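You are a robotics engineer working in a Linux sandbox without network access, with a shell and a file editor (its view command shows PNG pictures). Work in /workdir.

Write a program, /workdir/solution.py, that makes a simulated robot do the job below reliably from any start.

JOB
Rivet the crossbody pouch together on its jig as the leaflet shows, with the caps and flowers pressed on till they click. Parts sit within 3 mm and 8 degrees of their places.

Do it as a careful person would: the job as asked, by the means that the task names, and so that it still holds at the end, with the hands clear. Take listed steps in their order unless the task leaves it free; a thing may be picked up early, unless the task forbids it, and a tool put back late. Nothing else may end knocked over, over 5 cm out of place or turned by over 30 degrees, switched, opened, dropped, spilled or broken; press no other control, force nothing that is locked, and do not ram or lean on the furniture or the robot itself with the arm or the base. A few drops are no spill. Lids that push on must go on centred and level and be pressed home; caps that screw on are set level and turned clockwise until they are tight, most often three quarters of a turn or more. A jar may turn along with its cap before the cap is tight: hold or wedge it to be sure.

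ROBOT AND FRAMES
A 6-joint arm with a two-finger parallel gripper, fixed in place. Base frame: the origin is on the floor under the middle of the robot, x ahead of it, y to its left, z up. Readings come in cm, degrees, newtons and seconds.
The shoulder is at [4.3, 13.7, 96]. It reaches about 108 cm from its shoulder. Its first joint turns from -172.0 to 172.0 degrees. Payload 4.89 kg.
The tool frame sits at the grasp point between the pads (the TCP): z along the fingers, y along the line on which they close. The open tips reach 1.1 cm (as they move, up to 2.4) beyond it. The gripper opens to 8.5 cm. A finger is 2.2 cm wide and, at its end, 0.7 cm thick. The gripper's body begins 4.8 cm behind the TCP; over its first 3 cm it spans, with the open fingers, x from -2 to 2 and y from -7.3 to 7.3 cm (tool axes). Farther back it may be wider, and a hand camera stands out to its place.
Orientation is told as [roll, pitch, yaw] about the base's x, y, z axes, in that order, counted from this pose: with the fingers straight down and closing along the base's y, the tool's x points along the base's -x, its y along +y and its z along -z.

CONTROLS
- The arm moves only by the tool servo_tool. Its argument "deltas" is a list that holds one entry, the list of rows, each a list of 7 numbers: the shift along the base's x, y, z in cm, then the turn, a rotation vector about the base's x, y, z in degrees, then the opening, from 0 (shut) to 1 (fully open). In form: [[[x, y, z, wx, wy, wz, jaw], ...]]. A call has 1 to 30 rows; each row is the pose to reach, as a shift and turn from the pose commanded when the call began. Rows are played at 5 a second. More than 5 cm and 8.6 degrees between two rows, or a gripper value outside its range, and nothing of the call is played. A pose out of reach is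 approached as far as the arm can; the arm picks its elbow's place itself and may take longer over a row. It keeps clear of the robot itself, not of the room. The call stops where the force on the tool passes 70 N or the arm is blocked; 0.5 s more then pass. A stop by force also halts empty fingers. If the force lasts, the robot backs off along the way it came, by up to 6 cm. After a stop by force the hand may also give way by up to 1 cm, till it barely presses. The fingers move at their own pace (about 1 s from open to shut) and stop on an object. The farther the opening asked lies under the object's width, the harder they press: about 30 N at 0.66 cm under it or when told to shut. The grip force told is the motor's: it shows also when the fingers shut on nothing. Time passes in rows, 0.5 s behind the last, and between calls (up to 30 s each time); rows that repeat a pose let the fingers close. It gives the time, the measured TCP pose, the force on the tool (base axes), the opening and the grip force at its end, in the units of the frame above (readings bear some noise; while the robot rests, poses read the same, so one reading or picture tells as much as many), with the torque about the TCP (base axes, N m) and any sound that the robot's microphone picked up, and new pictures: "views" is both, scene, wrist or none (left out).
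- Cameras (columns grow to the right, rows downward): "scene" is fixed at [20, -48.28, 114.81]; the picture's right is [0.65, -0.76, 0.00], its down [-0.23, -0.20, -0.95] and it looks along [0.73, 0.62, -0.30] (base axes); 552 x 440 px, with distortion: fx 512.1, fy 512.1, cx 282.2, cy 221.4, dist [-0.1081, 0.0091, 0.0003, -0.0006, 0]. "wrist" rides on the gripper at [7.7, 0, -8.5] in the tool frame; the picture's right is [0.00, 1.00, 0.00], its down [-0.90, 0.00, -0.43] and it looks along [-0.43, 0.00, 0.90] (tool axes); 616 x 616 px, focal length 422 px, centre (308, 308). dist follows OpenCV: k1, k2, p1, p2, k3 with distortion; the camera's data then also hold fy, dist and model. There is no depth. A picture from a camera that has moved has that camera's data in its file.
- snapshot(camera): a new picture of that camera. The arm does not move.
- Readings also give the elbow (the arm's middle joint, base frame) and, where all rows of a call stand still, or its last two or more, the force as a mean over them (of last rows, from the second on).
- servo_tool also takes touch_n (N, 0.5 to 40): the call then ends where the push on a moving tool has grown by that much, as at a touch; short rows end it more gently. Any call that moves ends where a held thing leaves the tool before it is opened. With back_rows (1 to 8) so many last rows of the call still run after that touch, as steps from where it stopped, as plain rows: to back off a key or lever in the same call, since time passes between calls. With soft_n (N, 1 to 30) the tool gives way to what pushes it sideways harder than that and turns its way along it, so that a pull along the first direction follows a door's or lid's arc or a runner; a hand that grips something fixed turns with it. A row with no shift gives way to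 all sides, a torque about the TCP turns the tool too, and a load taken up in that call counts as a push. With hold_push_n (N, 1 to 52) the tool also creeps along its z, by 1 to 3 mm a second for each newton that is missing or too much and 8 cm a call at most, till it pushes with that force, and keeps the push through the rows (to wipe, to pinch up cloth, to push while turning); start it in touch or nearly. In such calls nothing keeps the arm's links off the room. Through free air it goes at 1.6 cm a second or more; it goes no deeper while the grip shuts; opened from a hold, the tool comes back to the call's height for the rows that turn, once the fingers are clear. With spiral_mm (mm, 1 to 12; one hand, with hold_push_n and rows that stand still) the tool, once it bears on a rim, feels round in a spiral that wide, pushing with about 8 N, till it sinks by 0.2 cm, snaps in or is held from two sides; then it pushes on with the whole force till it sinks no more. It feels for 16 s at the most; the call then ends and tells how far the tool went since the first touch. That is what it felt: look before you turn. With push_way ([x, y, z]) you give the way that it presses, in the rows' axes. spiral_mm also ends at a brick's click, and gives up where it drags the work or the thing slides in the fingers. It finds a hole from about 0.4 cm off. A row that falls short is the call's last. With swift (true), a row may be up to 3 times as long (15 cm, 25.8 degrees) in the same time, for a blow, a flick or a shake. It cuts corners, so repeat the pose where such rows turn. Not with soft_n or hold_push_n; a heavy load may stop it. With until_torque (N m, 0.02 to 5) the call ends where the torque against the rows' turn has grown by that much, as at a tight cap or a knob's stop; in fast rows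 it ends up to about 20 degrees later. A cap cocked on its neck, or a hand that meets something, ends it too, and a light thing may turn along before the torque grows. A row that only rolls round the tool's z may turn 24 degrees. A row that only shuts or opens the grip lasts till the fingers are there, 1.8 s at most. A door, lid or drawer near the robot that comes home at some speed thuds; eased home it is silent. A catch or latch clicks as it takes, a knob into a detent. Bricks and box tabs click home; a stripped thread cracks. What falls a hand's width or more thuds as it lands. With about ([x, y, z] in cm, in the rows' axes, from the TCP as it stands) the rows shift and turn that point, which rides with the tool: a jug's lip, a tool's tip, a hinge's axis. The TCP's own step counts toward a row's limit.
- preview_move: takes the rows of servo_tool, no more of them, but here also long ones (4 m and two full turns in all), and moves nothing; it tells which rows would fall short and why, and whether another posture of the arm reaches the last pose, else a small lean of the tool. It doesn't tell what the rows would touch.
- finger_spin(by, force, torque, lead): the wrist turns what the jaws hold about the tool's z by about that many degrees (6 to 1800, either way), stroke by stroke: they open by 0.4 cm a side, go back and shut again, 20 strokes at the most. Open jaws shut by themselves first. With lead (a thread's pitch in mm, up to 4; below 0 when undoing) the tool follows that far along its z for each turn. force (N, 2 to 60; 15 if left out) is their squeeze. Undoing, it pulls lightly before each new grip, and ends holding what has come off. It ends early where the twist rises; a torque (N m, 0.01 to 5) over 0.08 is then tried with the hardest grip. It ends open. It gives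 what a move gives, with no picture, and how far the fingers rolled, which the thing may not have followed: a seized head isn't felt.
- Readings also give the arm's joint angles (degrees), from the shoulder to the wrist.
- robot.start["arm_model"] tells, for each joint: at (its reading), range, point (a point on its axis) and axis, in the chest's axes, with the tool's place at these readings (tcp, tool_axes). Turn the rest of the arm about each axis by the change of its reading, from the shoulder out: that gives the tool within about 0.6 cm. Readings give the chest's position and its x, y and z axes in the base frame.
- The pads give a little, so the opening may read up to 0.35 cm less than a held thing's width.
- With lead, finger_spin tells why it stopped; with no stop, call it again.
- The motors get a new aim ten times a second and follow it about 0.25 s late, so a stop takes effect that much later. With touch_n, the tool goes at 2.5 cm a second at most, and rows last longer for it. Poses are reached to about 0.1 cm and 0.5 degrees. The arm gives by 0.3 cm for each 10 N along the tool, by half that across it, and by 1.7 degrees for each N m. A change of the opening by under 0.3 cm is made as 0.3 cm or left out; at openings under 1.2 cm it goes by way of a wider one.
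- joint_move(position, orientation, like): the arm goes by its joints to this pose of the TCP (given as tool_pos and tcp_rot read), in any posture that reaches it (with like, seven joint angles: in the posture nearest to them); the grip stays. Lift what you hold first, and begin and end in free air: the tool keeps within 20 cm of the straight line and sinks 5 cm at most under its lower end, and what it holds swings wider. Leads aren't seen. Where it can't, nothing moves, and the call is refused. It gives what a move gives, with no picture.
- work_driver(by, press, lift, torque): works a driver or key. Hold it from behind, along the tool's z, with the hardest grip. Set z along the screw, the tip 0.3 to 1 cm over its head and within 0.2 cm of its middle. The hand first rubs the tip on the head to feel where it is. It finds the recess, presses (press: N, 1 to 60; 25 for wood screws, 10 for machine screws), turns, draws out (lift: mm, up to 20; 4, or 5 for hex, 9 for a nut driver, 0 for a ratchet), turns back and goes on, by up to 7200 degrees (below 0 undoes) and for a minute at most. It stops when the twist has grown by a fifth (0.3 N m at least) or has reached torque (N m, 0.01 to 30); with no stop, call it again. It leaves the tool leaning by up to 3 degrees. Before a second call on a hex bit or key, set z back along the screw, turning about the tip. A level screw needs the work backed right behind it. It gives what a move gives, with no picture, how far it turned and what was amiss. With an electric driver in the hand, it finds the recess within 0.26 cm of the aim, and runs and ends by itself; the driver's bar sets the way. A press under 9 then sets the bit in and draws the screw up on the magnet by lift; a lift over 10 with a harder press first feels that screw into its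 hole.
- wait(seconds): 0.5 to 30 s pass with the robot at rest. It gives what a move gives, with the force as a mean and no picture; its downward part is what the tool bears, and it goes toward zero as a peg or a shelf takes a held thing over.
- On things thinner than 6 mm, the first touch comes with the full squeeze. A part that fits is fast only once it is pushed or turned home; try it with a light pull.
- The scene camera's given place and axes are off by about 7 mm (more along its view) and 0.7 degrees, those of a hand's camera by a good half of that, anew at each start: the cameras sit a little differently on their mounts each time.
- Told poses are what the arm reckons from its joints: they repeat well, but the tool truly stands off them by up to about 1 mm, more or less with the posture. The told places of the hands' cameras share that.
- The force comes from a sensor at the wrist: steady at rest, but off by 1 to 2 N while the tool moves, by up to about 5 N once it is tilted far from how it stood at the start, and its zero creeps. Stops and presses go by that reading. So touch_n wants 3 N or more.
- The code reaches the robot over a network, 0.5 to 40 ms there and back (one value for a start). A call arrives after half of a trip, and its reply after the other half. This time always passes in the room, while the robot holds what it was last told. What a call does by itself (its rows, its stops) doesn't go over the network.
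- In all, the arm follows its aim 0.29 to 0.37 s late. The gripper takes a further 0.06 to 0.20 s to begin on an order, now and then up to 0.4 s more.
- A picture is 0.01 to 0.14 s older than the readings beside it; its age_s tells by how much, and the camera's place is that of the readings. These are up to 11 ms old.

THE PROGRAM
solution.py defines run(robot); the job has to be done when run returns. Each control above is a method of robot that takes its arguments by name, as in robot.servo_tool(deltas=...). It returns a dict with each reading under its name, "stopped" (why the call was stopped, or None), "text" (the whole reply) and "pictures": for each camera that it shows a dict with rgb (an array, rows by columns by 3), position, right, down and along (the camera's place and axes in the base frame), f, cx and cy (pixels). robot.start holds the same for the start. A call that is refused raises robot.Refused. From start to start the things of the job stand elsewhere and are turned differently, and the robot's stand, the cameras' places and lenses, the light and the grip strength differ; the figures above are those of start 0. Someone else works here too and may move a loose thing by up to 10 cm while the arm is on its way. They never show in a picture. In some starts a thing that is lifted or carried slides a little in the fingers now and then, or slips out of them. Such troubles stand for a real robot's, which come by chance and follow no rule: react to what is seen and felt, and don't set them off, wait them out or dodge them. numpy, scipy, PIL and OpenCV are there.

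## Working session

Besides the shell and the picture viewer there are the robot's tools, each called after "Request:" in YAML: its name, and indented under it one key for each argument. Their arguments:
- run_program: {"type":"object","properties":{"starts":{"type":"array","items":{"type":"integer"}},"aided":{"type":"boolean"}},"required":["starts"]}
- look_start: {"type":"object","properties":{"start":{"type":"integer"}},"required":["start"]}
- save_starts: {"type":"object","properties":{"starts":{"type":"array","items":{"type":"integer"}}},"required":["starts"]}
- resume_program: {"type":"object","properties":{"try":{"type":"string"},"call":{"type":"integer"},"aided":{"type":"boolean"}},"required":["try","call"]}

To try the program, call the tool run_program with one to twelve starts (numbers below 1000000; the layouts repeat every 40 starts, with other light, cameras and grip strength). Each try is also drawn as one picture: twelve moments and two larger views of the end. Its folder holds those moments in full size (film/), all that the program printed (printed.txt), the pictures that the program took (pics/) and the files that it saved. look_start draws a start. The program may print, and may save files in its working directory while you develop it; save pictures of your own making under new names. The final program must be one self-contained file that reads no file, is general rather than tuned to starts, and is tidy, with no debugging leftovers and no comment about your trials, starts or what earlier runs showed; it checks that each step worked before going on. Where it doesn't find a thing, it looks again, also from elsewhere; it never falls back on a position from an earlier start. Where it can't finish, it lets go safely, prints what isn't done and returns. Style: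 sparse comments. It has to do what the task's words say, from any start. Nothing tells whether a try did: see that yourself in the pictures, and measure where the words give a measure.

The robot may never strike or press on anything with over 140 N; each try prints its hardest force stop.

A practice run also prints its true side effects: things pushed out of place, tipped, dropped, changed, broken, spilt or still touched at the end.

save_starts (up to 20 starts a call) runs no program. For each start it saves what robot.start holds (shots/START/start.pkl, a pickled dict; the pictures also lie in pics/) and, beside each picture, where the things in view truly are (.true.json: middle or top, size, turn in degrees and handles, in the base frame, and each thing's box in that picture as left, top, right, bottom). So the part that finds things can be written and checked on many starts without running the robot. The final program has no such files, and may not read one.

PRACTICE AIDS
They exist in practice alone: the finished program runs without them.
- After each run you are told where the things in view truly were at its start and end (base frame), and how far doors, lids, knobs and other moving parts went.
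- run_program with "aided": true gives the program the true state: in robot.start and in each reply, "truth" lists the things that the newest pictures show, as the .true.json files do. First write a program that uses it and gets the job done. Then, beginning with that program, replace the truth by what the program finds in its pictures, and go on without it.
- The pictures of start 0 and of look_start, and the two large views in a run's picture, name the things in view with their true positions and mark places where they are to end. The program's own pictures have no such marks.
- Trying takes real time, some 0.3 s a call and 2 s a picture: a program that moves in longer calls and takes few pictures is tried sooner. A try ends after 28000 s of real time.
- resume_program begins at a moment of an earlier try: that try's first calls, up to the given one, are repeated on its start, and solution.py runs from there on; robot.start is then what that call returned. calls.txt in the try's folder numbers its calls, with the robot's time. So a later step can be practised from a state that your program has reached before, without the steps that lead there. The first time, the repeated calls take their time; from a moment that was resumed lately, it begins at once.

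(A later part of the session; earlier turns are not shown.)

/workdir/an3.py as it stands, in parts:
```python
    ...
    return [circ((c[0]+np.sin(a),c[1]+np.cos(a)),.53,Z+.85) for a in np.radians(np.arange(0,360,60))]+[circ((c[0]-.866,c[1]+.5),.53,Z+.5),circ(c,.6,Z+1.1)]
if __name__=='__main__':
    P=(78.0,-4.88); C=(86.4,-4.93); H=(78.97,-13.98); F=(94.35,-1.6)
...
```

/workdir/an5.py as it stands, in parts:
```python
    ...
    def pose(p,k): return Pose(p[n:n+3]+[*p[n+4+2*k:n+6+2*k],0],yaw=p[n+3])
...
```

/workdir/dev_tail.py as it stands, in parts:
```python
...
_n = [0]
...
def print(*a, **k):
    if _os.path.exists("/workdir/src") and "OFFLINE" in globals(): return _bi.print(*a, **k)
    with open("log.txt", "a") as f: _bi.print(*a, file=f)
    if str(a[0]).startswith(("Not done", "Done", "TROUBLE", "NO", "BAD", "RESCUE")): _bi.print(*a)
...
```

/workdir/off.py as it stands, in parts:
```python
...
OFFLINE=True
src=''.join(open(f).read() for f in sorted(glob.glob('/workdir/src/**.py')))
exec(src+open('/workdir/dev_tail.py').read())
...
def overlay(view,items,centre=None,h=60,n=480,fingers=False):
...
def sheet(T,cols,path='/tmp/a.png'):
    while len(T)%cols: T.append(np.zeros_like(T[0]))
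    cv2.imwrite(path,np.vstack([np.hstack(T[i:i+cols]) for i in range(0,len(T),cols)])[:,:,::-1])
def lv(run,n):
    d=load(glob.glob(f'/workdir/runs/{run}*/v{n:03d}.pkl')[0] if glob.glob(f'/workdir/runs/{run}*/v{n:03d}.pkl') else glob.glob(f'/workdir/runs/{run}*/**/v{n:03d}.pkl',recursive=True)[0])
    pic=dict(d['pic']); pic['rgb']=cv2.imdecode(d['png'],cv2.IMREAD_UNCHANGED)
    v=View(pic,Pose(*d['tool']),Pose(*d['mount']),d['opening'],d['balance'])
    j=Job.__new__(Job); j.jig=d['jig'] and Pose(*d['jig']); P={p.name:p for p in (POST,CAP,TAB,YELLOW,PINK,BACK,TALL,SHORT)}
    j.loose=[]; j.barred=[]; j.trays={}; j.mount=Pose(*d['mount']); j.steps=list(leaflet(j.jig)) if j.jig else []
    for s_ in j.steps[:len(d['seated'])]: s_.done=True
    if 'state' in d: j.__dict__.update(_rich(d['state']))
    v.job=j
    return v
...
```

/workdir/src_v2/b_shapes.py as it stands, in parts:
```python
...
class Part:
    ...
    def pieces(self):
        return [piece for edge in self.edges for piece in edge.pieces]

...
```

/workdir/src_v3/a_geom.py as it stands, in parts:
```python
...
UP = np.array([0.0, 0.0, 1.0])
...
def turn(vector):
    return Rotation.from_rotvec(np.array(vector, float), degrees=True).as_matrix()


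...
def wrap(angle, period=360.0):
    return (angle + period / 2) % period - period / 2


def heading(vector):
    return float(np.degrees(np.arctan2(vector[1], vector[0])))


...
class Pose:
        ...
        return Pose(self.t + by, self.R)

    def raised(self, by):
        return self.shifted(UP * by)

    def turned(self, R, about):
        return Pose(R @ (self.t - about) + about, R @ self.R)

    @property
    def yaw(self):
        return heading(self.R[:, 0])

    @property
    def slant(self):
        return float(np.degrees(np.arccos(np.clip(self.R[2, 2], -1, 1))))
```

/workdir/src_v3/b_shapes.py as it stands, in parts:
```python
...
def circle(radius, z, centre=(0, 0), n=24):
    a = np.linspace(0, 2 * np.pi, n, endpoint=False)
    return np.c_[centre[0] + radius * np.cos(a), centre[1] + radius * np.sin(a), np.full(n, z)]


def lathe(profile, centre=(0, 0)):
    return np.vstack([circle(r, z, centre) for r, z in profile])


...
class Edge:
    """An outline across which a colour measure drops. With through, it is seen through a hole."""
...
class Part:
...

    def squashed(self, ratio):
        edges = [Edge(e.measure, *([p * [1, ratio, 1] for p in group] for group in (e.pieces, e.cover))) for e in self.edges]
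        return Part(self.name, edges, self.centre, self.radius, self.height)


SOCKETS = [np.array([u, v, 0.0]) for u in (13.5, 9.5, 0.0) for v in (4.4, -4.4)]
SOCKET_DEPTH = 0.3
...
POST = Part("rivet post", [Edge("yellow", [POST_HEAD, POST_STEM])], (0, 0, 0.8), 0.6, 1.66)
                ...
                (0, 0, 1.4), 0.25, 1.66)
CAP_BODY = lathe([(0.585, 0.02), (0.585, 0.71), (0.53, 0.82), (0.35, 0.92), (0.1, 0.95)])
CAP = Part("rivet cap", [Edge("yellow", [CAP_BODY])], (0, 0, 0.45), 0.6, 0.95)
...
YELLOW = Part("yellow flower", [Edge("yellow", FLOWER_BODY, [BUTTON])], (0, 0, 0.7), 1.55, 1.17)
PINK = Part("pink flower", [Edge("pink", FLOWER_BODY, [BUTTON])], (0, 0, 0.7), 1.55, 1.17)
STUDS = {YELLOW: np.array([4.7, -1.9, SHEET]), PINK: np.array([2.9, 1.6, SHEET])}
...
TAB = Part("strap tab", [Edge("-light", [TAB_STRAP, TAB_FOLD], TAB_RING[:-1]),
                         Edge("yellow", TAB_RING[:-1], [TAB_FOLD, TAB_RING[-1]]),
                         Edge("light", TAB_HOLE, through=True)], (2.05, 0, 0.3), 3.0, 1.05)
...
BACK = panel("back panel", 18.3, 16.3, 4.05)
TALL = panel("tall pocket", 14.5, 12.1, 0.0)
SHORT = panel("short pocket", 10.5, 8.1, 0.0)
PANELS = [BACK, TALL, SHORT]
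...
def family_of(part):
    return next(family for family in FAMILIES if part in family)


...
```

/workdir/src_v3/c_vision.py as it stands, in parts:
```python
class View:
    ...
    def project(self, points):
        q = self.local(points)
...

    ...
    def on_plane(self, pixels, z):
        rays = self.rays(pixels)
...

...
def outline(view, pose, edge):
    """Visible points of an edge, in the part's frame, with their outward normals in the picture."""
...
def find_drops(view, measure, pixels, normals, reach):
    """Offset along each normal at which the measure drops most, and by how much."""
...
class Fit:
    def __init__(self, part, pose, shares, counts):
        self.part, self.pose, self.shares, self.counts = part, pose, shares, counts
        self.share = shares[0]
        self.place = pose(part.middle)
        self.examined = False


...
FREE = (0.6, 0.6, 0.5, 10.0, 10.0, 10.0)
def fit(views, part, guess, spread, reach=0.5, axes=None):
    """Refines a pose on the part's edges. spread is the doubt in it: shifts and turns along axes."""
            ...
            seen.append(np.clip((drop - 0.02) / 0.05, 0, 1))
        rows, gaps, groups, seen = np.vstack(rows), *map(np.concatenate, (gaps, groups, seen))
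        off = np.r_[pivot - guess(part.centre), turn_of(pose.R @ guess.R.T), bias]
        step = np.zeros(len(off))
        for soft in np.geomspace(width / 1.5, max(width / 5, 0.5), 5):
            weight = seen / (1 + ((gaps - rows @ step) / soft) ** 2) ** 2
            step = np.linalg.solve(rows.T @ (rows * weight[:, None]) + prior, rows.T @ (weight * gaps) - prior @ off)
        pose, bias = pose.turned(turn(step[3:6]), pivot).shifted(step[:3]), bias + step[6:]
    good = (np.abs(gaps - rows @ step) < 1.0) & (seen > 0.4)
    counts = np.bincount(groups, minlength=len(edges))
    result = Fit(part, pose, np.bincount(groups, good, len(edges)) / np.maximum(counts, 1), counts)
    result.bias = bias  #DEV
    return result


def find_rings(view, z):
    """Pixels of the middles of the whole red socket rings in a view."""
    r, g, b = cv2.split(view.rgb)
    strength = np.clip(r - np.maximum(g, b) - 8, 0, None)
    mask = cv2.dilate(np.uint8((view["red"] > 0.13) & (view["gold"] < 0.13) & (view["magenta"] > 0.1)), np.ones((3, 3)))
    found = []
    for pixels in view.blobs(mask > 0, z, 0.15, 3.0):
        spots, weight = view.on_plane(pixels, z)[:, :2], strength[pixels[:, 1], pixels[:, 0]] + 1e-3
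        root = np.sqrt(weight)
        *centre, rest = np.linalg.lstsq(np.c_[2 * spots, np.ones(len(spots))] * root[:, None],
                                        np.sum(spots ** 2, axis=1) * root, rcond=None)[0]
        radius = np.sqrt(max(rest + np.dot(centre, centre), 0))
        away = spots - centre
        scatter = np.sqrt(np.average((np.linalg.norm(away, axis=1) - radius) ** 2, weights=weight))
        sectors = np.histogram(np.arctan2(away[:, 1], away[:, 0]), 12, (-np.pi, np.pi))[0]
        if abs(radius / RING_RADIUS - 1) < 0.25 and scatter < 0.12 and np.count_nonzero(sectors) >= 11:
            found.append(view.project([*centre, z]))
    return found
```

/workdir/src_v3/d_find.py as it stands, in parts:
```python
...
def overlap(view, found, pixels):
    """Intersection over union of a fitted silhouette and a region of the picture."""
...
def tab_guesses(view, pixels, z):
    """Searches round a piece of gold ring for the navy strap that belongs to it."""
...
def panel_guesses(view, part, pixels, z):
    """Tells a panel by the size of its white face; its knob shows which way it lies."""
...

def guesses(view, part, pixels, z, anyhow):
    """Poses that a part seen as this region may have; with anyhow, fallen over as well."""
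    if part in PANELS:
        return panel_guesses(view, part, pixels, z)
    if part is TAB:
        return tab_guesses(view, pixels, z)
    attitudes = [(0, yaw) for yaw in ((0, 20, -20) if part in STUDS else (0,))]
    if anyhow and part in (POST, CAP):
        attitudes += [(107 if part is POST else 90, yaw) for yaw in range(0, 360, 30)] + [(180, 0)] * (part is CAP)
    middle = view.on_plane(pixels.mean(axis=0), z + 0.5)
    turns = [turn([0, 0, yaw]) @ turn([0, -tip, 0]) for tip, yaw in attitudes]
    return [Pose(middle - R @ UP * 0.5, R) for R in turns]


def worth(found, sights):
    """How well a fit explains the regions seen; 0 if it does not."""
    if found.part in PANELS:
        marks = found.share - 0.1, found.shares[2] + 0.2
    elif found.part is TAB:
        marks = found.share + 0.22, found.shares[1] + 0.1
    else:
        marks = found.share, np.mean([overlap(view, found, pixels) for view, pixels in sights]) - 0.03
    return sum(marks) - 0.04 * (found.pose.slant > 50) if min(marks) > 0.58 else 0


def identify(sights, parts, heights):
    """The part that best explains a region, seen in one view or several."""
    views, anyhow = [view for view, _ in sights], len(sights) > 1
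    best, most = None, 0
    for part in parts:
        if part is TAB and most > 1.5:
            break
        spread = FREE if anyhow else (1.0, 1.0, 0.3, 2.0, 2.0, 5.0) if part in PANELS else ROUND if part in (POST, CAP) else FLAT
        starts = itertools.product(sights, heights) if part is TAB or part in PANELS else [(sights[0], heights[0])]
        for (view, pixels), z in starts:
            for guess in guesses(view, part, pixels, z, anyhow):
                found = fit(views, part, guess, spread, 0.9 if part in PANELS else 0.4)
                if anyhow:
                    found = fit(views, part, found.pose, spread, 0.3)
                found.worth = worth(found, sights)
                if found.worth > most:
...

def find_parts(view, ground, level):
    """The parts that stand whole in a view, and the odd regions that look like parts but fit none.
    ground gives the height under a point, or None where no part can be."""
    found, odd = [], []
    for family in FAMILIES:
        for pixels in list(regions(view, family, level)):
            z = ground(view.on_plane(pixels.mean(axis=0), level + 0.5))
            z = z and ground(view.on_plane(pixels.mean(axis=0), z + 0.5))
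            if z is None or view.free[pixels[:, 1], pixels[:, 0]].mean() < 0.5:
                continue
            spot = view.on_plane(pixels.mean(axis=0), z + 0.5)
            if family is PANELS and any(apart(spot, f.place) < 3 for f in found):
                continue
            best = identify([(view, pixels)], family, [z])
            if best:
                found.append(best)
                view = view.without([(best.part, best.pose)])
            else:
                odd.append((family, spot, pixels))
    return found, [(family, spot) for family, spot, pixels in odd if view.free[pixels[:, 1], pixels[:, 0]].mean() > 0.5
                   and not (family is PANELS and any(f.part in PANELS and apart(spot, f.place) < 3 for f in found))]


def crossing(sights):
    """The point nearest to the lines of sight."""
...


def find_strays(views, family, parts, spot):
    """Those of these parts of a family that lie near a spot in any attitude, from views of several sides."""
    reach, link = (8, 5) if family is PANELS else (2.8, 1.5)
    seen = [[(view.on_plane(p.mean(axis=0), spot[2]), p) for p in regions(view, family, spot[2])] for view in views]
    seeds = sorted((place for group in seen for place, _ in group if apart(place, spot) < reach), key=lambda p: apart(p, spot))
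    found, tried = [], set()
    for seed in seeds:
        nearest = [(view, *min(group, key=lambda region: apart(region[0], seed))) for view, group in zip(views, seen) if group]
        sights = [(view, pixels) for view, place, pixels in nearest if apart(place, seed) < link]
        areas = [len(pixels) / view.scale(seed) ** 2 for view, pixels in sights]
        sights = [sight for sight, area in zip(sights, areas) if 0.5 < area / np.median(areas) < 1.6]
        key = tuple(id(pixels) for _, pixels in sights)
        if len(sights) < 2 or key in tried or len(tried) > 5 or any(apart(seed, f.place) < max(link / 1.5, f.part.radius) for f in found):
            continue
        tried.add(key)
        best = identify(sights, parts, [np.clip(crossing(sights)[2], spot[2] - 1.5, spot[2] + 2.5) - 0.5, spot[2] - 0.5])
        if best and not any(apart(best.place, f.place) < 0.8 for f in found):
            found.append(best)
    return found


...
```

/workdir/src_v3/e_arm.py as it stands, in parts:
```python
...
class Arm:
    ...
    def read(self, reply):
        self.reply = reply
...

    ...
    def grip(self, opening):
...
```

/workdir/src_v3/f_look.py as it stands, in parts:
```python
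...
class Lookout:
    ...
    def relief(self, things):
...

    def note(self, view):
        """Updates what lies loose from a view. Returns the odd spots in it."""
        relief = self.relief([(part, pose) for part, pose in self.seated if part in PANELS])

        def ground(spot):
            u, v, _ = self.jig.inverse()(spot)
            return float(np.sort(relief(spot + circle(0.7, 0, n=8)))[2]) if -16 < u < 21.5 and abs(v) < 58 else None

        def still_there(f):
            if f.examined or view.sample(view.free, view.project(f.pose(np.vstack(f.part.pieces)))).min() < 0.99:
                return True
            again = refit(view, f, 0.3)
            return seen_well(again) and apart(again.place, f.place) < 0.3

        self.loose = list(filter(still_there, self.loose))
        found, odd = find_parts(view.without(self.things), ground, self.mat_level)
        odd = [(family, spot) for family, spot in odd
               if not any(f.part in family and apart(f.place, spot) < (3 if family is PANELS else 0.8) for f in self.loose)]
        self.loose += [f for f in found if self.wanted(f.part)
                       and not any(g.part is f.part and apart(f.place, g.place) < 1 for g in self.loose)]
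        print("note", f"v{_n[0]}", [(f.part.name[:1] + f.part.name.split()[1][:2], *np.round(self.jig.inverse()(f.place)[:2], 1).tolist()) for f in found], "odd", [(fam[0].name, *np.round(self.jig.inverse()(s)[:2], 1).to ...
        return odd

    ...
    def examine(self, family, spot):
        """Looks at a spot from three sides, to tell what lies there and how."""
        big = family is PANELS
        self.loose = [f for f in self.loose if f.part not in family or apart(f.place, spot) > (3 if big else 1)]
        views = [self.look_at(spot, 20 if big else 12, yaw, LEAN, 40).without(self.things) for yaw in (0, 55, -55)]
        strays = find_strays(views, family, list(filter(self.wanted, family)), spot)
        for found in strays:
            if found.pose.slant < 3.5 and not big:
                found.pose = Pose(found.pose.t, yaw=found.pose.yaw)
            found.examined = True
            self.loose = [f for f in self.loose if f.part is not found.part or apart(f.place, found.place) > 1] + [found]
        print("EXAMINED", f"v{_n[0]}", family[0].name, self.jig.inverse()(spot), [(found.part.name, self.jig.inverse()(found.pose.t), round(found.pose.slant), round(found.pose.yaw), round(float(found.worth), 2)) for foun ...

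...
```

```bash
cd /workdir && for s in 51 54 53; do echo S$s; grep "^TROUBLE\|^EXAM\|^RESCUE\|^BAD" runs/024_start$s/log.txt | cut -c1-200 | sed 's/array//g; s/  */ /g'; done
```

```text
S51
TROUBLE post 3 the part left the fingers v15 [-0.13 -7.78 5.3 ] 0.0
EXAMINED v19 rivet post [ -3.28 -13.16 0.72] [('rivet post', ([ -3.29, -13.17, -0.08]), 0, 5, 1.82)]
EXAMINED v22 rivet post [ -2.9 -16.57 -0.43] [('rivet cap', ([ -2.93, -16.59, -0.83]), 4, 3, 1.8)]
RESCUE rivet cap 1.18 0.0 -30 18.0 0 to [ -3.05 -19.08 1.87]
EXAMINED v57 rivet post [ -2.87 -19.16 -0.43] [('rivet cap', ([ -2.91, -19.15, -0.12]), 180, 173, 1.81)]
RESCUE rivet cap 1.18 0.15 180 -52 97 to [ -6.28 -19.78 1.67]
EXAMINED v61 rivet post [ -3.99 -19.7 -0.43] [('rivet cap', ([ -3.73, -19.7 , -0.32]), 90, -90, 1.8)]
RESCUE rivet cap 1.18 0.0 180 -52 89.95525378930674 to [ -6.02 -20.59 1.77]
EXAMINED v65 rivet post [ -4.1 -20.66 -0.43] [('rivet cap', ([ -4.12, -20.64, -0.87]), 5, 2, 1.82)]
RESCUE rivet cap 1.18 0.0 0 18.0 0 to [ -4.3 -20.64 1.87]
EXAMINED v69 rivet post [ -4.12 -20.65 -0.43] [('rivet cap', ([ -4.13, -20.63, -0.87]), 4, 0, 1.81)]
RESCUE rivet cap 1.18 0.0 0 18.0 0 to [ -4.3 -20.64 1.87]
EXAMINED v73 rivet post [ -4.09 -20.7 -0.43] [('rivet cap', ([ -4.07, -20.69, -0.87]), 0, 4, 1.82)]
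S54
TROUBLE post 5 the part left the fingers v21 [ -1.33 -24.63 3.79] 0.0
EXAMINED v25 rivet post [ -1.11 -24.62 -0.08] [('rivet post', ([ -1.12, -24.65, -0.87]), 0, 0, 1.87)]
EXAMINED v28 rivet post [ 7.53 -16.4 -0.43] [('rivet cap', ([ 7.52, -16.5 , -0.11]), 178, 176, 1.78)]
TROUBLE tall pocket the tall pocket has slid in the fingers v42 [11.92 -0.03 5.07] 1.59
EXAMINED v46 back panel [-0.32 21.11 -0.23] [('tall pocket', ([-6.61, 23.64, -0.13]), 3, -22, 1.92)]
RESCUE rivet cap 1.18 0.15 180 -52 97 to [ -6.29 -17.27 1.67]
EXAMINED v63 rivet post [ -3.76 -17.27 -0.43] [('rivet cap', ([ -4.33, -17.28, -0.27]), 93, 68, 1.81)]
RESCUE rivet cap 1.18 0.0 0 18.0 0 to [ -3. -18.92 1.85]
EXAMINED v67 rivet post [ -2.77 -18.98 -0.43] [('rivet cap', ([ -3.16, -18.61, -0.29]), 89, 34, 1.78)]
RESCUE rivet cap 1.18 0.0 0 18.0 0 to [ -3. -18.92 1.85]
EXAMINED v71 rivet post [ -2.81 -18.92 -0.43] [('rivet cap', ([ -2.8 , -19.32, -0.33]), 89, 18, 1.78)]
RESCUE rivet cap 1.18 0.0 180 -52 88.93707622453127 to [ -6.07 -20.48 1.78]
EXAMINED v75 rivet post [ -3.98 -20.58 -0.43] [('rivet cap', ([ -3.99, -20.59, -0.86]), 5, -3, 1.8)]
RESCUE rivet cap 1.18 0.0 0 18.0 0 to [ -4.36 -20.52 1.87]
EXAMINED v79 rivet post [ -4.19 -20.5 -0.43] [('rivet cap', ([ -4.2 , -20.51, -0.86]), 4, 0, 1.79)]
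RESCUE rivet cap 1.18 0.0 0 18.0 0 to [ -4.36 -20.52 1.87]
EXAMINED v83 rivet post [ -4.17 -20.58 -0.43] [('rivet cap', ([ -4.26, -20.6 , -0.84]), 0, 1, 1.83)]
TROUBLE cap 5 the rivet cap is not where it was v92 [ 2.98 -24.7 4.88] 2.29
EXAMINED v96 rivet post [ -0.02 -30.8 -0.43] [('rivet cap', ([ -0.09, -30.77, -0.85]), 0, 1, 1.82)]
TROUBLE pink flower the fingers missed the pink flower v104 [ 10.9 -17.32 2.21] 3.81
EXAMINED v108 pink flower [ 11.3 -17.45 -0.18] [('pink flower', ([ 11.28, -17.45, -0.87]), 0, 4, 1.91)]
BAD v111 pink flower [-0.03 0.01 -0.02] 0.8987646178947228 -9.109782224530676 [0.98]
BAD v112 pink flower [-0.03 0.03 -0.01] 0.4245932507757701 -9.05721459579766 [0.96]
EXAMINED v116 pink flower [3.23 1.61 1.39] [('pink flower', ([3.01, 1.57, 0.93]), 0, -9, 1.89)]
TROUBLE pink flower the part left the fingers v117 [2.7 1.62 5.41] 0.0
EXAMINED v121 pink flower [3.44 0.94 1.19] [('pink flower', ([3.12, 1.09, 1.08]), 22, 29, 1.75)]
RESCUE pink flower 2.0 0.0 -60 18.0 0 to [-3.17 19.08 1.98]
EXAMINED v125 pink flower [-3.1 19.14 -0.18] [('pink flower', ([-3.13, 19.13, -0.87]), 0, -5, 1.89)]
BAD v128 pink flower [-0.02 0.01 0.01] 0.8806777416017025 -10.073758607721459 [1.]
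BAD v129 pink flower [ 0.01 0.01 -0. ] 0.6681686473518319 -10.008032231536788 [0.97]
EXAMINED v133 pink flower [3.21 1.47 1.39] [('pink flower', ([3.03, 1.46, 0.93]), 0, -10, 1.89)]
S53
TROUBLE post 1 the part left the fingers v9 [ 4.14 -4.17 5.31] 0.0
EXAMINED v13 rivet post [ -0.1 -11.28 -0.88] [('rivet post', ([ 0.22, -10.79, -0.78]), 105, -107, 1.71)]
```

```bash
cd /workdir
cat > /tmp/t3.py <<'E'
exec(open('/workdir/off.py').read())
T=[]
for run,ns,spot,h in (('024_start53',(11,12,13),[-0.1,-11.3,-0.9],110),('024_start56',(68,70,71),[12,-19.5,0],110),('024_start51',(55,56,57),[-2.87,-19.16,-0.43],40),('024_start51',(59,60,61),[-3.99,-19.7,-0.43],40),('024_start54',(61,62,63),[-3.76,-17.27,-0.43],40),('024_start50',(72,73,74),[-3.54,-17.52,-0.18],70)):
    for n in ns:
        v=lv(run,n); T.append(overlay(v,[],v.job.jig(spot),h,250))
sheet(T,6)
E
python /tmp/t3.py
```

```text
(no output)
```

View /tmp/a.png

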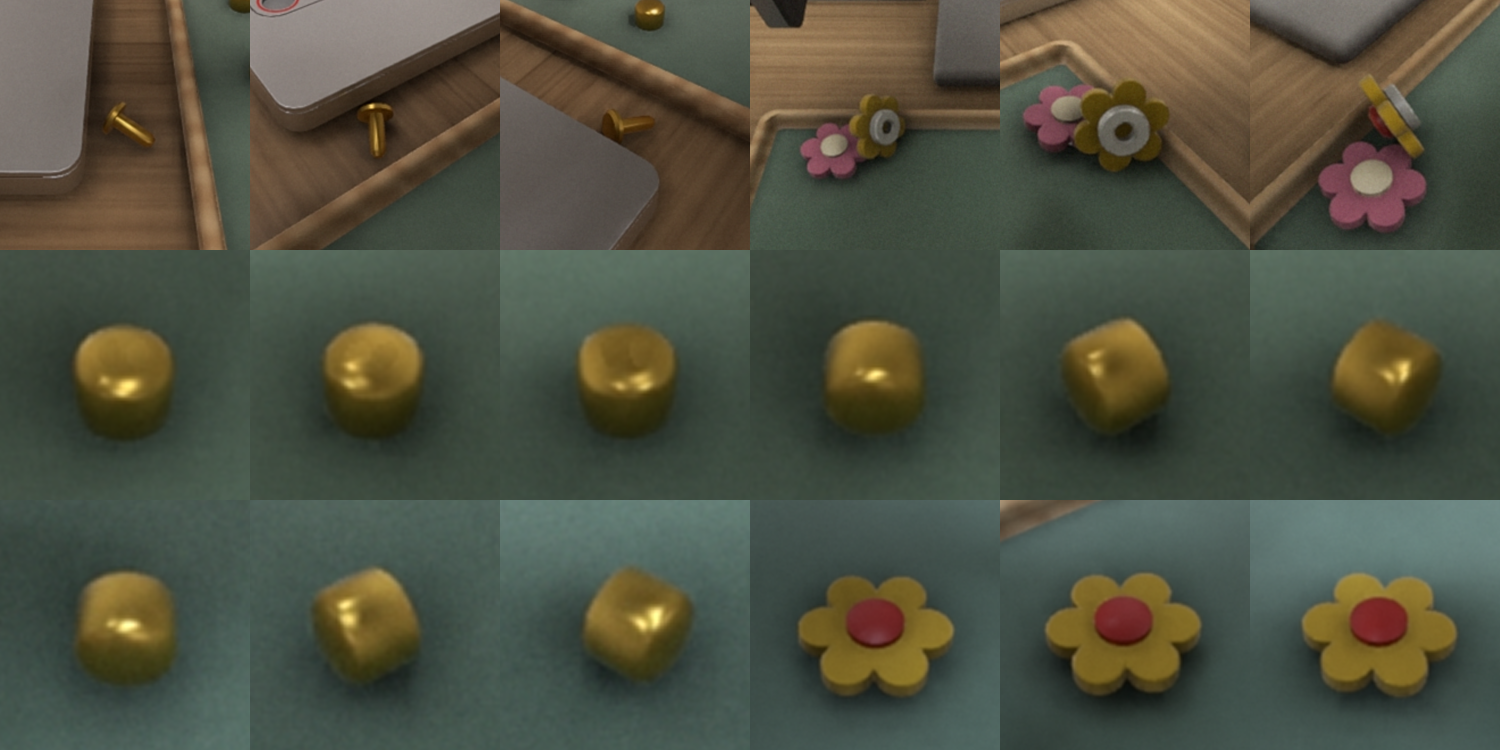

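```bash
cd /workdir && cat > /tmp/t4.py <<'E'
exec(open('/workdir/off.py').read())
cases=[('024_start51',22,[-2.9,-16.57],'up'),('024_start51',57,[-2.87,-19.16],'up'),('024_start51',65,[-4.1,-20.66],'up'),('024_start54',28,[7.53,-16.4],'up'),('024_start54',75,[-3.98,-20.58],'up'),('024_start54',96,[0,-30.8],'up'),('024_start56',51,[0,-17.37],'up'),('024_start56',56,[-3.78,18.22],'up'),
 ('024_start51',61,[-3.99,-19.7],'ly'),('024_start54',63,[-3.76,-17.27],'ly'),('024_start54',67,[-2.77,-18.98],'ly'),('024_start54',71,[-2.81,-18.92],'ly')]
def go(part):
  for run,n,sp,tr in cases:
    vs=[lv(run,k) for k in (n-2,n-1,n)]; j=vs[0].job; c=j.jig([*sp,-0.88]); out=[]
    for name,hs in (('up',[(0,0)]),('down',[(180,0)]),('ly',[(90,y) for y in range(0,360,30)])):
        res=[]
        for tip,yaw in hs:
            R=turn([0,0,yaw])@turn([0,-tip,0]); P=CAP_BODY@R.T
            g=Pose(c-(R@[0,0,0.47])*[1,1,0]-UP*P[:,2].min(),R); s=(0.5,0.5,0.04,0.2,0.2,15 if tip==90 else 0.1)
            f=fit(vs,part,fit(vs,part,g,s,0.4).pose,s,0.2); res.append((round(f.share,2),round(heading(f.pose.R[:,2])),round(f.bias[0],1)))
        res.sort(reverse=True); o=[r for r in res if abs(wrap(r[1]-res[0][1]))>90][:1]
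        out.append((name,res[0][0],res[0][2]) if name!='ly' else (name,res[0],o))
    print(tr,str(out).replace('np.float64',''))
if __name__=='__main__':
  go(CAP); print(); go(Part("rivet cap", [Edge("gold", [CAP_BODY])], (0, 0, 0.45), 0.6, 0.95))
E
python /tmp/t4.py
```

```text
up [('up', (0.94), (-0.0)), ('down', (0.96), (0.0)), ('ly', ((0.69), 117, (0.3)), [((0.67), -54, (0.3))])]
up [('up', (0.97), (-0.0)), ('down', (0.99), (-0.1)), ('ly', ((0.69), 62, (0.2)), [((0.65), -52, (0.5))])]
up [('up', (0.97), (-0.1)), ('down', (0.99), (-0.1)), ('ly', ((0.68), -49, (0.4)), [((0.66), 125, (0.3))])]
up [('up', (0.91), (-0.2)), ('down', (0.96), (-0.2)), ('ly', ((0.69), -11, (0.2)), [((0.67), 114, (0.3))])]
up [('up', (0.95), (0.0)), ('down', (0.97), (0.0)), ('ly', ((0.7), 59, (0.4)), [((0.7), -58, (0.4))])]
up [('up', (1.0), (-0.1)), ('down', (1.0), (-0.0)), ('ly', ((0.68), -115, (0.3)), [((0.66), 118, (0.3))])]
up [('up', (0.97), (-0.1)), ('down', (0.97), (-0.1)), ('ly', ((0.72), -56, (0.5)), [((0.68), 119, (0.3))])]
up [('up', (0.93), (0.0)), ('down', (0.96), (0.1)), ('ly', ((0.7), 169, (0.4)), [((0.69), -60, (0.5))])]
ly [('up', (0.63), (-0.1)), ('down', (0.6), (-0.2)), ('ly', ((0.98), 180, (0.2)), [((0.91), -1, (0.2))])]
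ly [('up', (0.61), (-0.2)), ('down', (0.64), (-0.2)), ('ly', ((0.99), 179, (0.2)), [((0.98), -1, (0.2))])]
ly [('up', (0.62), (-0.2)), ('down', (0.61), (-0.3)), ('ly', ((0.97), -62, (0.1)), [((0.9), 119, (0.1))])]
ly [('up', (0.64), (-0.2)), ('down', (0.64), (-0.2)), ('ly', ((0.97), 120, (0.1)), [((0.96), -60, (0.1))])]

up [('up', (0.86), (0.1)), ('down', (0.9), (0.1)), ('ly', ((0.74), -168, (0.6)), [((0.69), 59, (0.5))])]
up [('up', (0.84), (0.1)), ('down', (0.93), (0.1)), ('ly', ((0.73), -115, (0.5)), [((0.7), -9, (0.4))])]
up [('up', (0.9), (0.2)), ('down', (0.91), (0.2)), ('ly', ((0.76), -115, (0.5)), [((0.69), 58, (0.6))])]
up [('up', (0.87), (0.2)), ('down', (0.9), (0.1)), ('ly', ((0.78), -114, (0.5)), [((0.7), 115, (0.3))])]
up [('up', (0.84), (0.1)), ('down', (0.88), (0.2)), ('ly', ((0.75), -118, (0.4)), [((0.66), 114, (0.3))])]
up [('up', (0.85), (0.1)), ('down', (0.9), (0.2)), ('ly', ((0.73), -119, (0.4)), [((0.68), -12, (0.5))])]
up [('up', (0.8), (0.2)), ('down', (0.86), (0.3)), ('ly', ((0.71), -179, (0.4)), [((0.67), -7, (0.3))])]
up [('up', (0.85), (-0.1)), ('down', (0.88), (-0.1)), ('ly', ((0.74), -116, (0.3)), [((0.66), -11, (0.2))])]
ly [('up', (0.62), (0.1)), ('down', (0.64), (0.1)), ('ly', ((0.94), 179, (0.2)), [((0.89), -1, (0.1))])]
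ly [('up', (0.64), (0.1)), ('down', (0.66), (0.0)), ('ly', ((0.96), 0, (0.1)), [((0.93), -179, (0.2))])]
ly [('up', (0.67), (-0.3)), ('down', (0.71), (-0.4)), ('ly', ((0.94), -59, (0.1)), [((0.84), 121, (0.1))])]
ly [('up', (0.68), (-0.3)), ('down', (0.69), (-0.3)), ('ly', ((0.92), -60, (0.0)), [((0.86), 120, (-0.1))])]
```

```bash
cd /workdir && cat > /tmp/t5.py <<'E'
exec(open('/tmp/t4.py').read().split("def go")[0])
V=[([lv(run,k) for k in (n-2,n-1,n)],sp,tr) for run,n,sp,tr in cases]
def mk(x): 
    return Part("rivet cap",[Edge("yellow",[lathe([(x[0],0.0),(x[1],x[2]),(x[1],x[3]),(x[4],x[5]),(x[6],x[7]),(0.1,x[8])])])],(0,0,0.45),0.6,0.95)
def gaps(vs,f):
    G=[]
    for v in vs:
        p,n=outline(v,f.pose,f.part.edges[0]); g,d=find_drops(v,'yellow',v.project(f.pose(p)),n,2.0); G.append(g-f.bias[0])
    return np.concatenate(G)
def hyp(part,vs,sp,tip,yaw):
    c=vs[0].job.jig([*sp,-0.88]); R=turn([0,0,yaw])@turn([0,-tip,0]); P=part.pieces[0]@R.T
    g=Pose(c-(R@[0,0,0.47])*[1,1,0]-UP*P[:,2].min(),R); s=(0.5,0.5,0.04,0.2,0.2,15 if tip==90 else 0.1)
    f=fit(vs,part,fit(vs,part,g,s,0.4).pose,s,0.2); return np.mean(np.exp(-gaps(vs,f)**2/0.5))
Y=[0,0,120,120]
def table(x,alt=True):
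    part=mk(x); out=[]
    for i,(vs,sp,tr) in enumerate(V):
        out.append((hyp(part,vs,sp,0,0),hyp(part,vs,sp,180,0) if alt else 0) if tr=='up' else (hyp(part,vs,sp,90,Y[i-8]),hyp(part,vs,sp,90,Y[i-8]+180)))
    return np.array(out)
def score(x):
    t=table(x,False); return t[:8,0].mean()+t[8:].max(1).mean()
x=np.array([0.54,0.585,0.08,0.71,0.53,0.82,0.35,0.92,0.95]); b=score(x); print(b)
for st in (0.04,0.04,0.02):
    for k in range(9):
        for sg in (1,-1):
            y=x.copy(); y[k]+=sg*st*(0.4 if k==1 else 1); s=score(y)
            if s>b: x,b=y,s; break
    print(x,b)
print(table(x).T)
E
time python /tmp/t5.py
```

```text
1.5272548701586128
[0.54  0.585 0.12  0.75  0.53  0.82  0.35  0.92  0.95 ] 1.5743630373066175
[0.54  0.585 0.16  0.75  0.53  0.82  0.31  0.92  0.95 ] 1.5848703593056201
[0.54  0.577 0.18  0.75  0.53  0.82  0.33  0.9   0.95 ] 1.5942694923013196
[[0.784 0.758 0.802 0.729 0.855 0.837 0.765 0.759 0.775 0.842 0.764 0.824]
 [0.7   0.707 0.693 0.648 0.728 0.738 0.671 0.656 0.741 0.805 0.776 0.839]]
real	0m14.714s
user	0m14.629s
sys	0m0.276s
```

```bash
cd /workdir && cat > ed.py <<'E'
def sub(p,a,b):
    s=open(p).read(); assert s.count(a)==1,(p,a,s.count(a)); open(p,'w').write(s.replace(a,b))
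def cut(p,a,b,new):
    s=open(p).read(); i=s.index(a); j=s.index(b,i) if b else len(s); open(p,'w').write(s[:i]+new+s[j:])
A,B,C,D,E_,F,G=['/workdir/src/'+n for n in ('a_geom.py','b_shapes.py','c_vision.py','d_find.py','e_arm.py','f_look.py','g_job.py')]
E
python - <<'E'
from ed import *
sub(B,"lathe([(0.585, 0.02), (0.585, 0.71), (0.53, 0.82), (0.35, 0.92), (0.1, 0.95)])","lathe([(0.54, 0.0), (0.58, 0.17), (0.58, 0.75), (0.53, 0.82), (0.33, 0.9), (0.1, 0.95)])")
cut(B,"    def squashed(self","SOCKETS =",'''    def squashed(self, ratio, yaw):
        """The part turned by yaw, and then squashed along y."""
        shape = turn([0, 0, yaw]).T * [1, ratio, 1]
        edges = [Edge(e.measure, [p @ shape for p in e.pieces], [p @ shape for p in e.cover]) for e in self.edges]
        return Part(self.name, edges, self.centre, self.radius, self.height)


''')
sub(C,"""    def __init__(self, part, pose, shares, counts):
        self.part, self.pose, self.shares, self.counts = part, pose, shares, counts
""","""    \"\"\"A part's pose, with the share of each of its edges that was found there, and how snugly.\"\"\"

    def __init__(self, part, pose, shares, counts, snug):
        self.part, self.pose, self.shares, self.counts, self.snug = part, pose, shares, counts, snug
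""")
cut(C,"    good = (np.abs(gaps","def find_rings",'''    gaps = np.where(seen > 0.4, np.abs(gaps - rows @ step), 9)
    counts = np.bincount(groups, minlength=len(edges))
    shares = np.bincount(groups, gaps < 1, len(edges)) / np.maximum(counts, 1)
    return Fit(part, pose, shares, counts, np.exp(-2 * gaps ** 2).sum() / max(len(gaps), 1))


''')
cut(D,"def guesses(","def find_parts(",'''def guesses(view, part, pixels, z, anyhow):
    """Poses in which a part seen as this region may rest on the level z; with anyhow, fallen over as well."""
    if part in PANELS:
        return panel_guesses(view, part, pixels, z)
    if part is TAB:
        return tab_guesses(view, pixels, z)
    attitudes = [(0, yaw) for yaw in ((0, 20, -20) if part in STUDS else (0,))]
    if anyhow and part in (POST, CAP):
        attitudes += [(106 if part is POST else 90, yaw) for yaw in range(0, 360, 40)] + [(180, 0)] * (part is CAP)
    middle = view.on_plane(pixels.mean(axis=0), z + 0.5) - UP * 0.5
    turns = [turn([0, 0, yaw]) @ turn([0, -tip, 0]) for tip, yaw in attitudes]
    return [Pose(middle - R @ UP * [0.5, 0.5, 0] - UP * (part.pieces[0] @ R[2]).min() * (R[2, 2] < 0.9), R) for R in turns]


def worth(found, sights):
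    """How well a fit explains the regions seen; 0 if it does not."""
    if found.part in PANELS:
        marks = found.share - 0.1, found.shares[2] + 0.2
    elif found.part is TAB:
        marks = found.share + 0.22, found.shares[1] + 0.1
    else:
        marks = found.share, np.mean([overlap(view, found, pixels) for view, pixels in sights]) - 0.03
    return sum(marks) + found.snug - 0.04 * (found.pose.slant > 50) if min(marks) > 0.58 else 0


def identify(sights, parts, levels):
    """The part that best explains a region. Seen from several sides, it need not lie flat on one of the levels."""
    views, anyhow = [view for view, _ in sights], len(sights) > 1
    best, most = None, 0
    for part in parts:
        if part is TAB and most > 2.1:
            break
        starts = sights if part is TAB or part in PANELS else sights[:1]
        for (view, pixels), z in itertools.product(starts, levels):
            for guess in guesses(view, part, pixels, z, anyhow):
                if part in PANELS:
                    spread = (1.0, 1.0, 0.3, 2.0, 2.0, 5.0)
                else:
                    spread = (0.5, 0.5, 0.04 if anyhow else 0.01, 0.02, 0.02, 0.02 if part in (POST, CAP) and guess.slant < 1 else 10)
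                fits = [fit(views, part, guess, spread, 0.9 if part in PANELS else 0.4)]
                if anyhow:
                    fits = [fit(views, part, fits[0].pose, spread, 0.3)]
                    fits += [fit(views, part, fit(views, part, fits[0].pose, FREE, 0.5).pose, FREE, 0.3)]
                for found, doubt in zip(fits, (0, 0.3)):
                    found.worth = worth(found, sights) - doubt
                    if found.worth > most:
                        best, most = found, found.worth
    return best


''')
sub(D,"def find_strays(views, family, parts, spot):","def find_strays(views, family, parts, spot, relief):")
sub(D,"""        best = identify(sights, parts, [np.clip(crossing(sights)[2], spot[2] - 1.5, spot[2] + 2.5) - 0.5, spot[2] - 0.5])
""","""        middle = crossing(sights)
        under = relief(middle + np.vstack([circle(share * link, 0) for share in (0.1, 0.3, 0.6)]))
        levels = [z for z, _ in collections.Counter(np.round(under, 2)).most_common(2)]
        best = identify(sights, parts, levels) or identify(sights, parts, [np.clip(middle[2], under.min(), under.max() + 2) - 0.5])
""")
sub(F,"list(filter(self.wanted, family)), spot)","list(filter(self.wanted, family)), spot, self.relief(self.panels))")
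sub(F,"""    def note(self, view):""","""    @property
    def panels(self):
        return [(part, pose) for part, pose in self.things if part in PANELS]

    def note(self, view):""")
sub(F,"        relief = self.relief([(part, pose) for part, pose in self.seated if part in PANELS])\n","        relief = self.relief([(part, pose) for part, pose in self.seated if part in PANELS])\n")
sub(F,"""            if found.pose.slant < 3.5 and not big:
                found.pose = Pose(found.pose.t, yaw=found.pose.yaw)
""","")
E
cat > /tmp/t2.py <<'E'
exec(open('/workdir/off.py').read())
import time,re
P={p.name:p for p in (POST,CAP,TAB,YELLOW,PINK,BACK,TALL,SHORT)}
def ex(run,n,family,spot):
    vs=[lv(run,k) for k in (n-2,n-1,n)]; j=vs[0].job; it=iter(vs); j.look_at=lambda *a,**k:next(it); t=time.time()
    _n[0]=n; o=sys.stdout; import io; sys.stdout=io.StringIO(); j.examine(family,j.jig(spot)); s=sys.stdout.getvalue(); sys.stdout=o
    return run[4:]+' '+re.sub(' +',' ',s.strip().replace('array','').replace('EXAMINED','').replace('rivet ',''))+' %.1fs'%(time.time()-t)
np.set_printoptions(precision=2)
jobs=[]
for pat in sys.argv[1:]:
  for f in sorted(glob.glob(f'/workdir/runs/{pat}*/log.txt')):
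    for l in open(f):
        m=re.match(r"EXAMINED v(\d+) ([a-z ]+) \[(.*?)\]",l)
        if m: jobs.append((f.split('/')[3],int(m[1]),m[2],np.array(m[3].split(),float)))
def one(a): return ex(a[0]+'/',a[1],family_of(P[a[2]]),a[3])
import multiprocessing as mp
cv2.setNumThreads(0)
with mp.Pool() as p:
    for s in p.map(one,jobs,1): print(s)
E
sed -i "s#f'/workdir/runs/{run}\*/v{n:03d}.pkl')\[0\] if#f'/workdir/runs/{run}*/v{n:03d}.pkl'.replace('/*/','/'))[0] if#; s#if glob.glob(f'/workdir/runs/{run}\*/v{n:03d}.pkl') else#if glob.glob(f'/workdir/runs/{run}*/v{n:03d}.pkl'.replace('/*/','/')) else#" off.py; nproc; cp /tmp/t2.py exall.py; OMP_NUM_THREADS=1 python exall.py 024_start5[1346] 024_start44 022_start6 | sed 's/start//; s/ flower//g'
```

```text
2
51/  v19 post [ -3.28 -13.16 0.72] [('post', ([ -3.29, -13.17, -0.08]), 0, 0, 2.57)] 3.7s
51/  v22 post [ -2.9 -16.57 -0.43] [('cap', ([ -2.95, -16.6 , -0.86]), 0, 0, 2.65)] 1.5s
51/  v57 post [ -2.87 -19.16 -0.43] [('cap', ([ -2.91, -19.16, -0.91]), 0, 0, 2.65)] 0.7s
51/  v61 post [ -3.99 -19.7 -0.43] [('cap', ([ -3.74, -19.7 , -0.32]), 90, 22, 2.61)] 0.7s
51/  v65 post [ -4.1 -20.66 -0.43] [('cap', ([ -4.15, -20.65, -0.9 ]), 0, 0, 2.67)] 0.8s
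51/  v69 post [ -4.12 -20.65 -0.43] [('cap', ([ -4.16, -20.64, -0.9 ]), 0, 0, 2.67)] 1.0s
51/  v73 post [ -4.09 -20.7 -0.43] [('cap', ([ -4.1 , -20.69, -0.9 ]), 0, 0, 2.73)] 0.7s
53/  v13 post [ -0.1 -11.28 -0.88] [('post', ([ 0.22, -10.79, -0.77]), 106, -120, 2.41)] 0.9s
54/  v25 post [ -1.11 -24.62 -0.08] [('post', ([ -1.13, -24.65, -0.87]), 0, 0, 2.74)] 2.0s
54/  v28 post [ 7.53 -16.4 -0.43] [('cap', ([ 7.53, -16.49, -0.89]), 0, 0, 2.61)] 0.9s
54/  v46 back panel [-0.32 21.11 -0.23] [('tall pocket', ([-6.61, 23.64, -0.14]), 3, -22, 2.76)] 1.4s
54/  v63 post [ -3.76 -17.27 -0.43] [('cap', ([ -3.52, -17.3 , -0.29]), 90, 9, 2.69)] 0.6s
54/  v67 post [ -2.77 -18.98 -0.43] [('cap', ([ -3.17, -18.61, -0.29]), 90, 128, 2.59)] 0.5s
54/  v71 post [ -2.81 -18.92 -0.43] [('cap', ([ -2.81, -19.32, -0.3 ]), 90, -70, 2.67)] 0.4s
54/  v75 post [ -3.98 -20.58 -0.43] [('cap', ([ -4.01, -20.61, -0.89]), 0, 0, 2.73)] 0.4s
54/  v79 post [ -4.19 -20.5 -0.43] [('cap', ([ -4.22, -20.5 , -0.9 ]), 0, 0, 2.6)] 0.5s
54/  v83 post [ -4.17 -20.58 -0.43] [('cap', ([ -4.26, -20.6 , -0.87]), 0, 0, 2.72)] 0.5s
54/  v96 post [ -0.02 -30.8 -0.43] [('cap', ([ -0.1 , -30.78, -0.87]), 0, 0, 2.72)] 0.5s
54/  v108 pink [ 11.3 -17.45 -0.18] [('pink', ([ 11.29, -17.45, -0.87]), 0, 4, 2.74)] 0.5s
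54/  v116 pink [3.23 1.61 1.39] [('pink', ([3.01, 1.58, 0.93]), 0, -9, 2.73)] 0.5s
54/  v121 pink [3.44 0.94 1.19] [('pink', ([3.12, 1.09, 1.08]), 22, -30, 2.25)] 0.5s
54/  v125 pink [-3.1 19.14 -0.18] [('pink', ([-3.12, 19.13, -0.87]), 0, -5, 2.73)] 0.5s
54/  v133 pink [3.21 1.47 1.39] [('pink', ([3.03, 1.47, 0.93]), 0, -10, 2.64)] 0.5s
56/  v51 post [ -0.04 -17.37 -0.43] [('cap', ([ -0.09, -17.39, -0.93]), 0, 0, 2.63)] 0.4s
56/  v56 post [-3.78 18.22 -0.43] [('cap', ([-3.8 , 18.21, -0.92]), 0, 0, 2.63)] 0.4s
56/  v71 post [ 10.81 -20.02 -0.38] [] 0.0s
56/  v74 post [ 13.82 -19.07 -0.88] [] 0.1s
56/  v77 pink [ 10.74 -17.79 -0.18] [('pink', ([ 10.8 , -17.8 , -0.91]), 0, -1, 2.27)] 0.4s
44/  v36 back panel [ 3.42 16.55 -0.15] [('tall pocket', ([-3.36, 17.24, -0.47]), 5, -6, 2.74)] 1.3s
44/  v39 back panel [5.57 0.21 0.73] [] 0.4s
44/  v42 back panel [5.56 0.2 0.73] [] 0.4s
44/  v45 back panel [5.6 0.21 0.73] [] 0.4s
6/  v16 post [ 9.53 -5.67 0.8 ] [('post', ([ 9.54, -5.67, -0.02]), 0, 0, 2.66)] 1.5s
6/  v34 post [ 0.44 -25.29 -0.38] [('post', ([ -0.43, -25.55, -0.9 ]), 0, 0, 2.83), ('cap', ([ 1.57, -25.02, -0.9 ]), 0, 0, 2.78)] 1.6s
6/  v39 post [ 0.38 -25.31 -0.38] [('post', ([ -0.45, -25.54, -0.9 ]), 0, 0, 2.75), ('cap', ([ 1.56, -25.01, -0.9 ]), 0, 0, 2.72)] 2.3s
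6/  v83 yellow [ -5.18 -18.97 -0.18] [('yellow', ([ -5.31, -18.97, -0.88]), 0, 47, 2.37)] 0.6s
```

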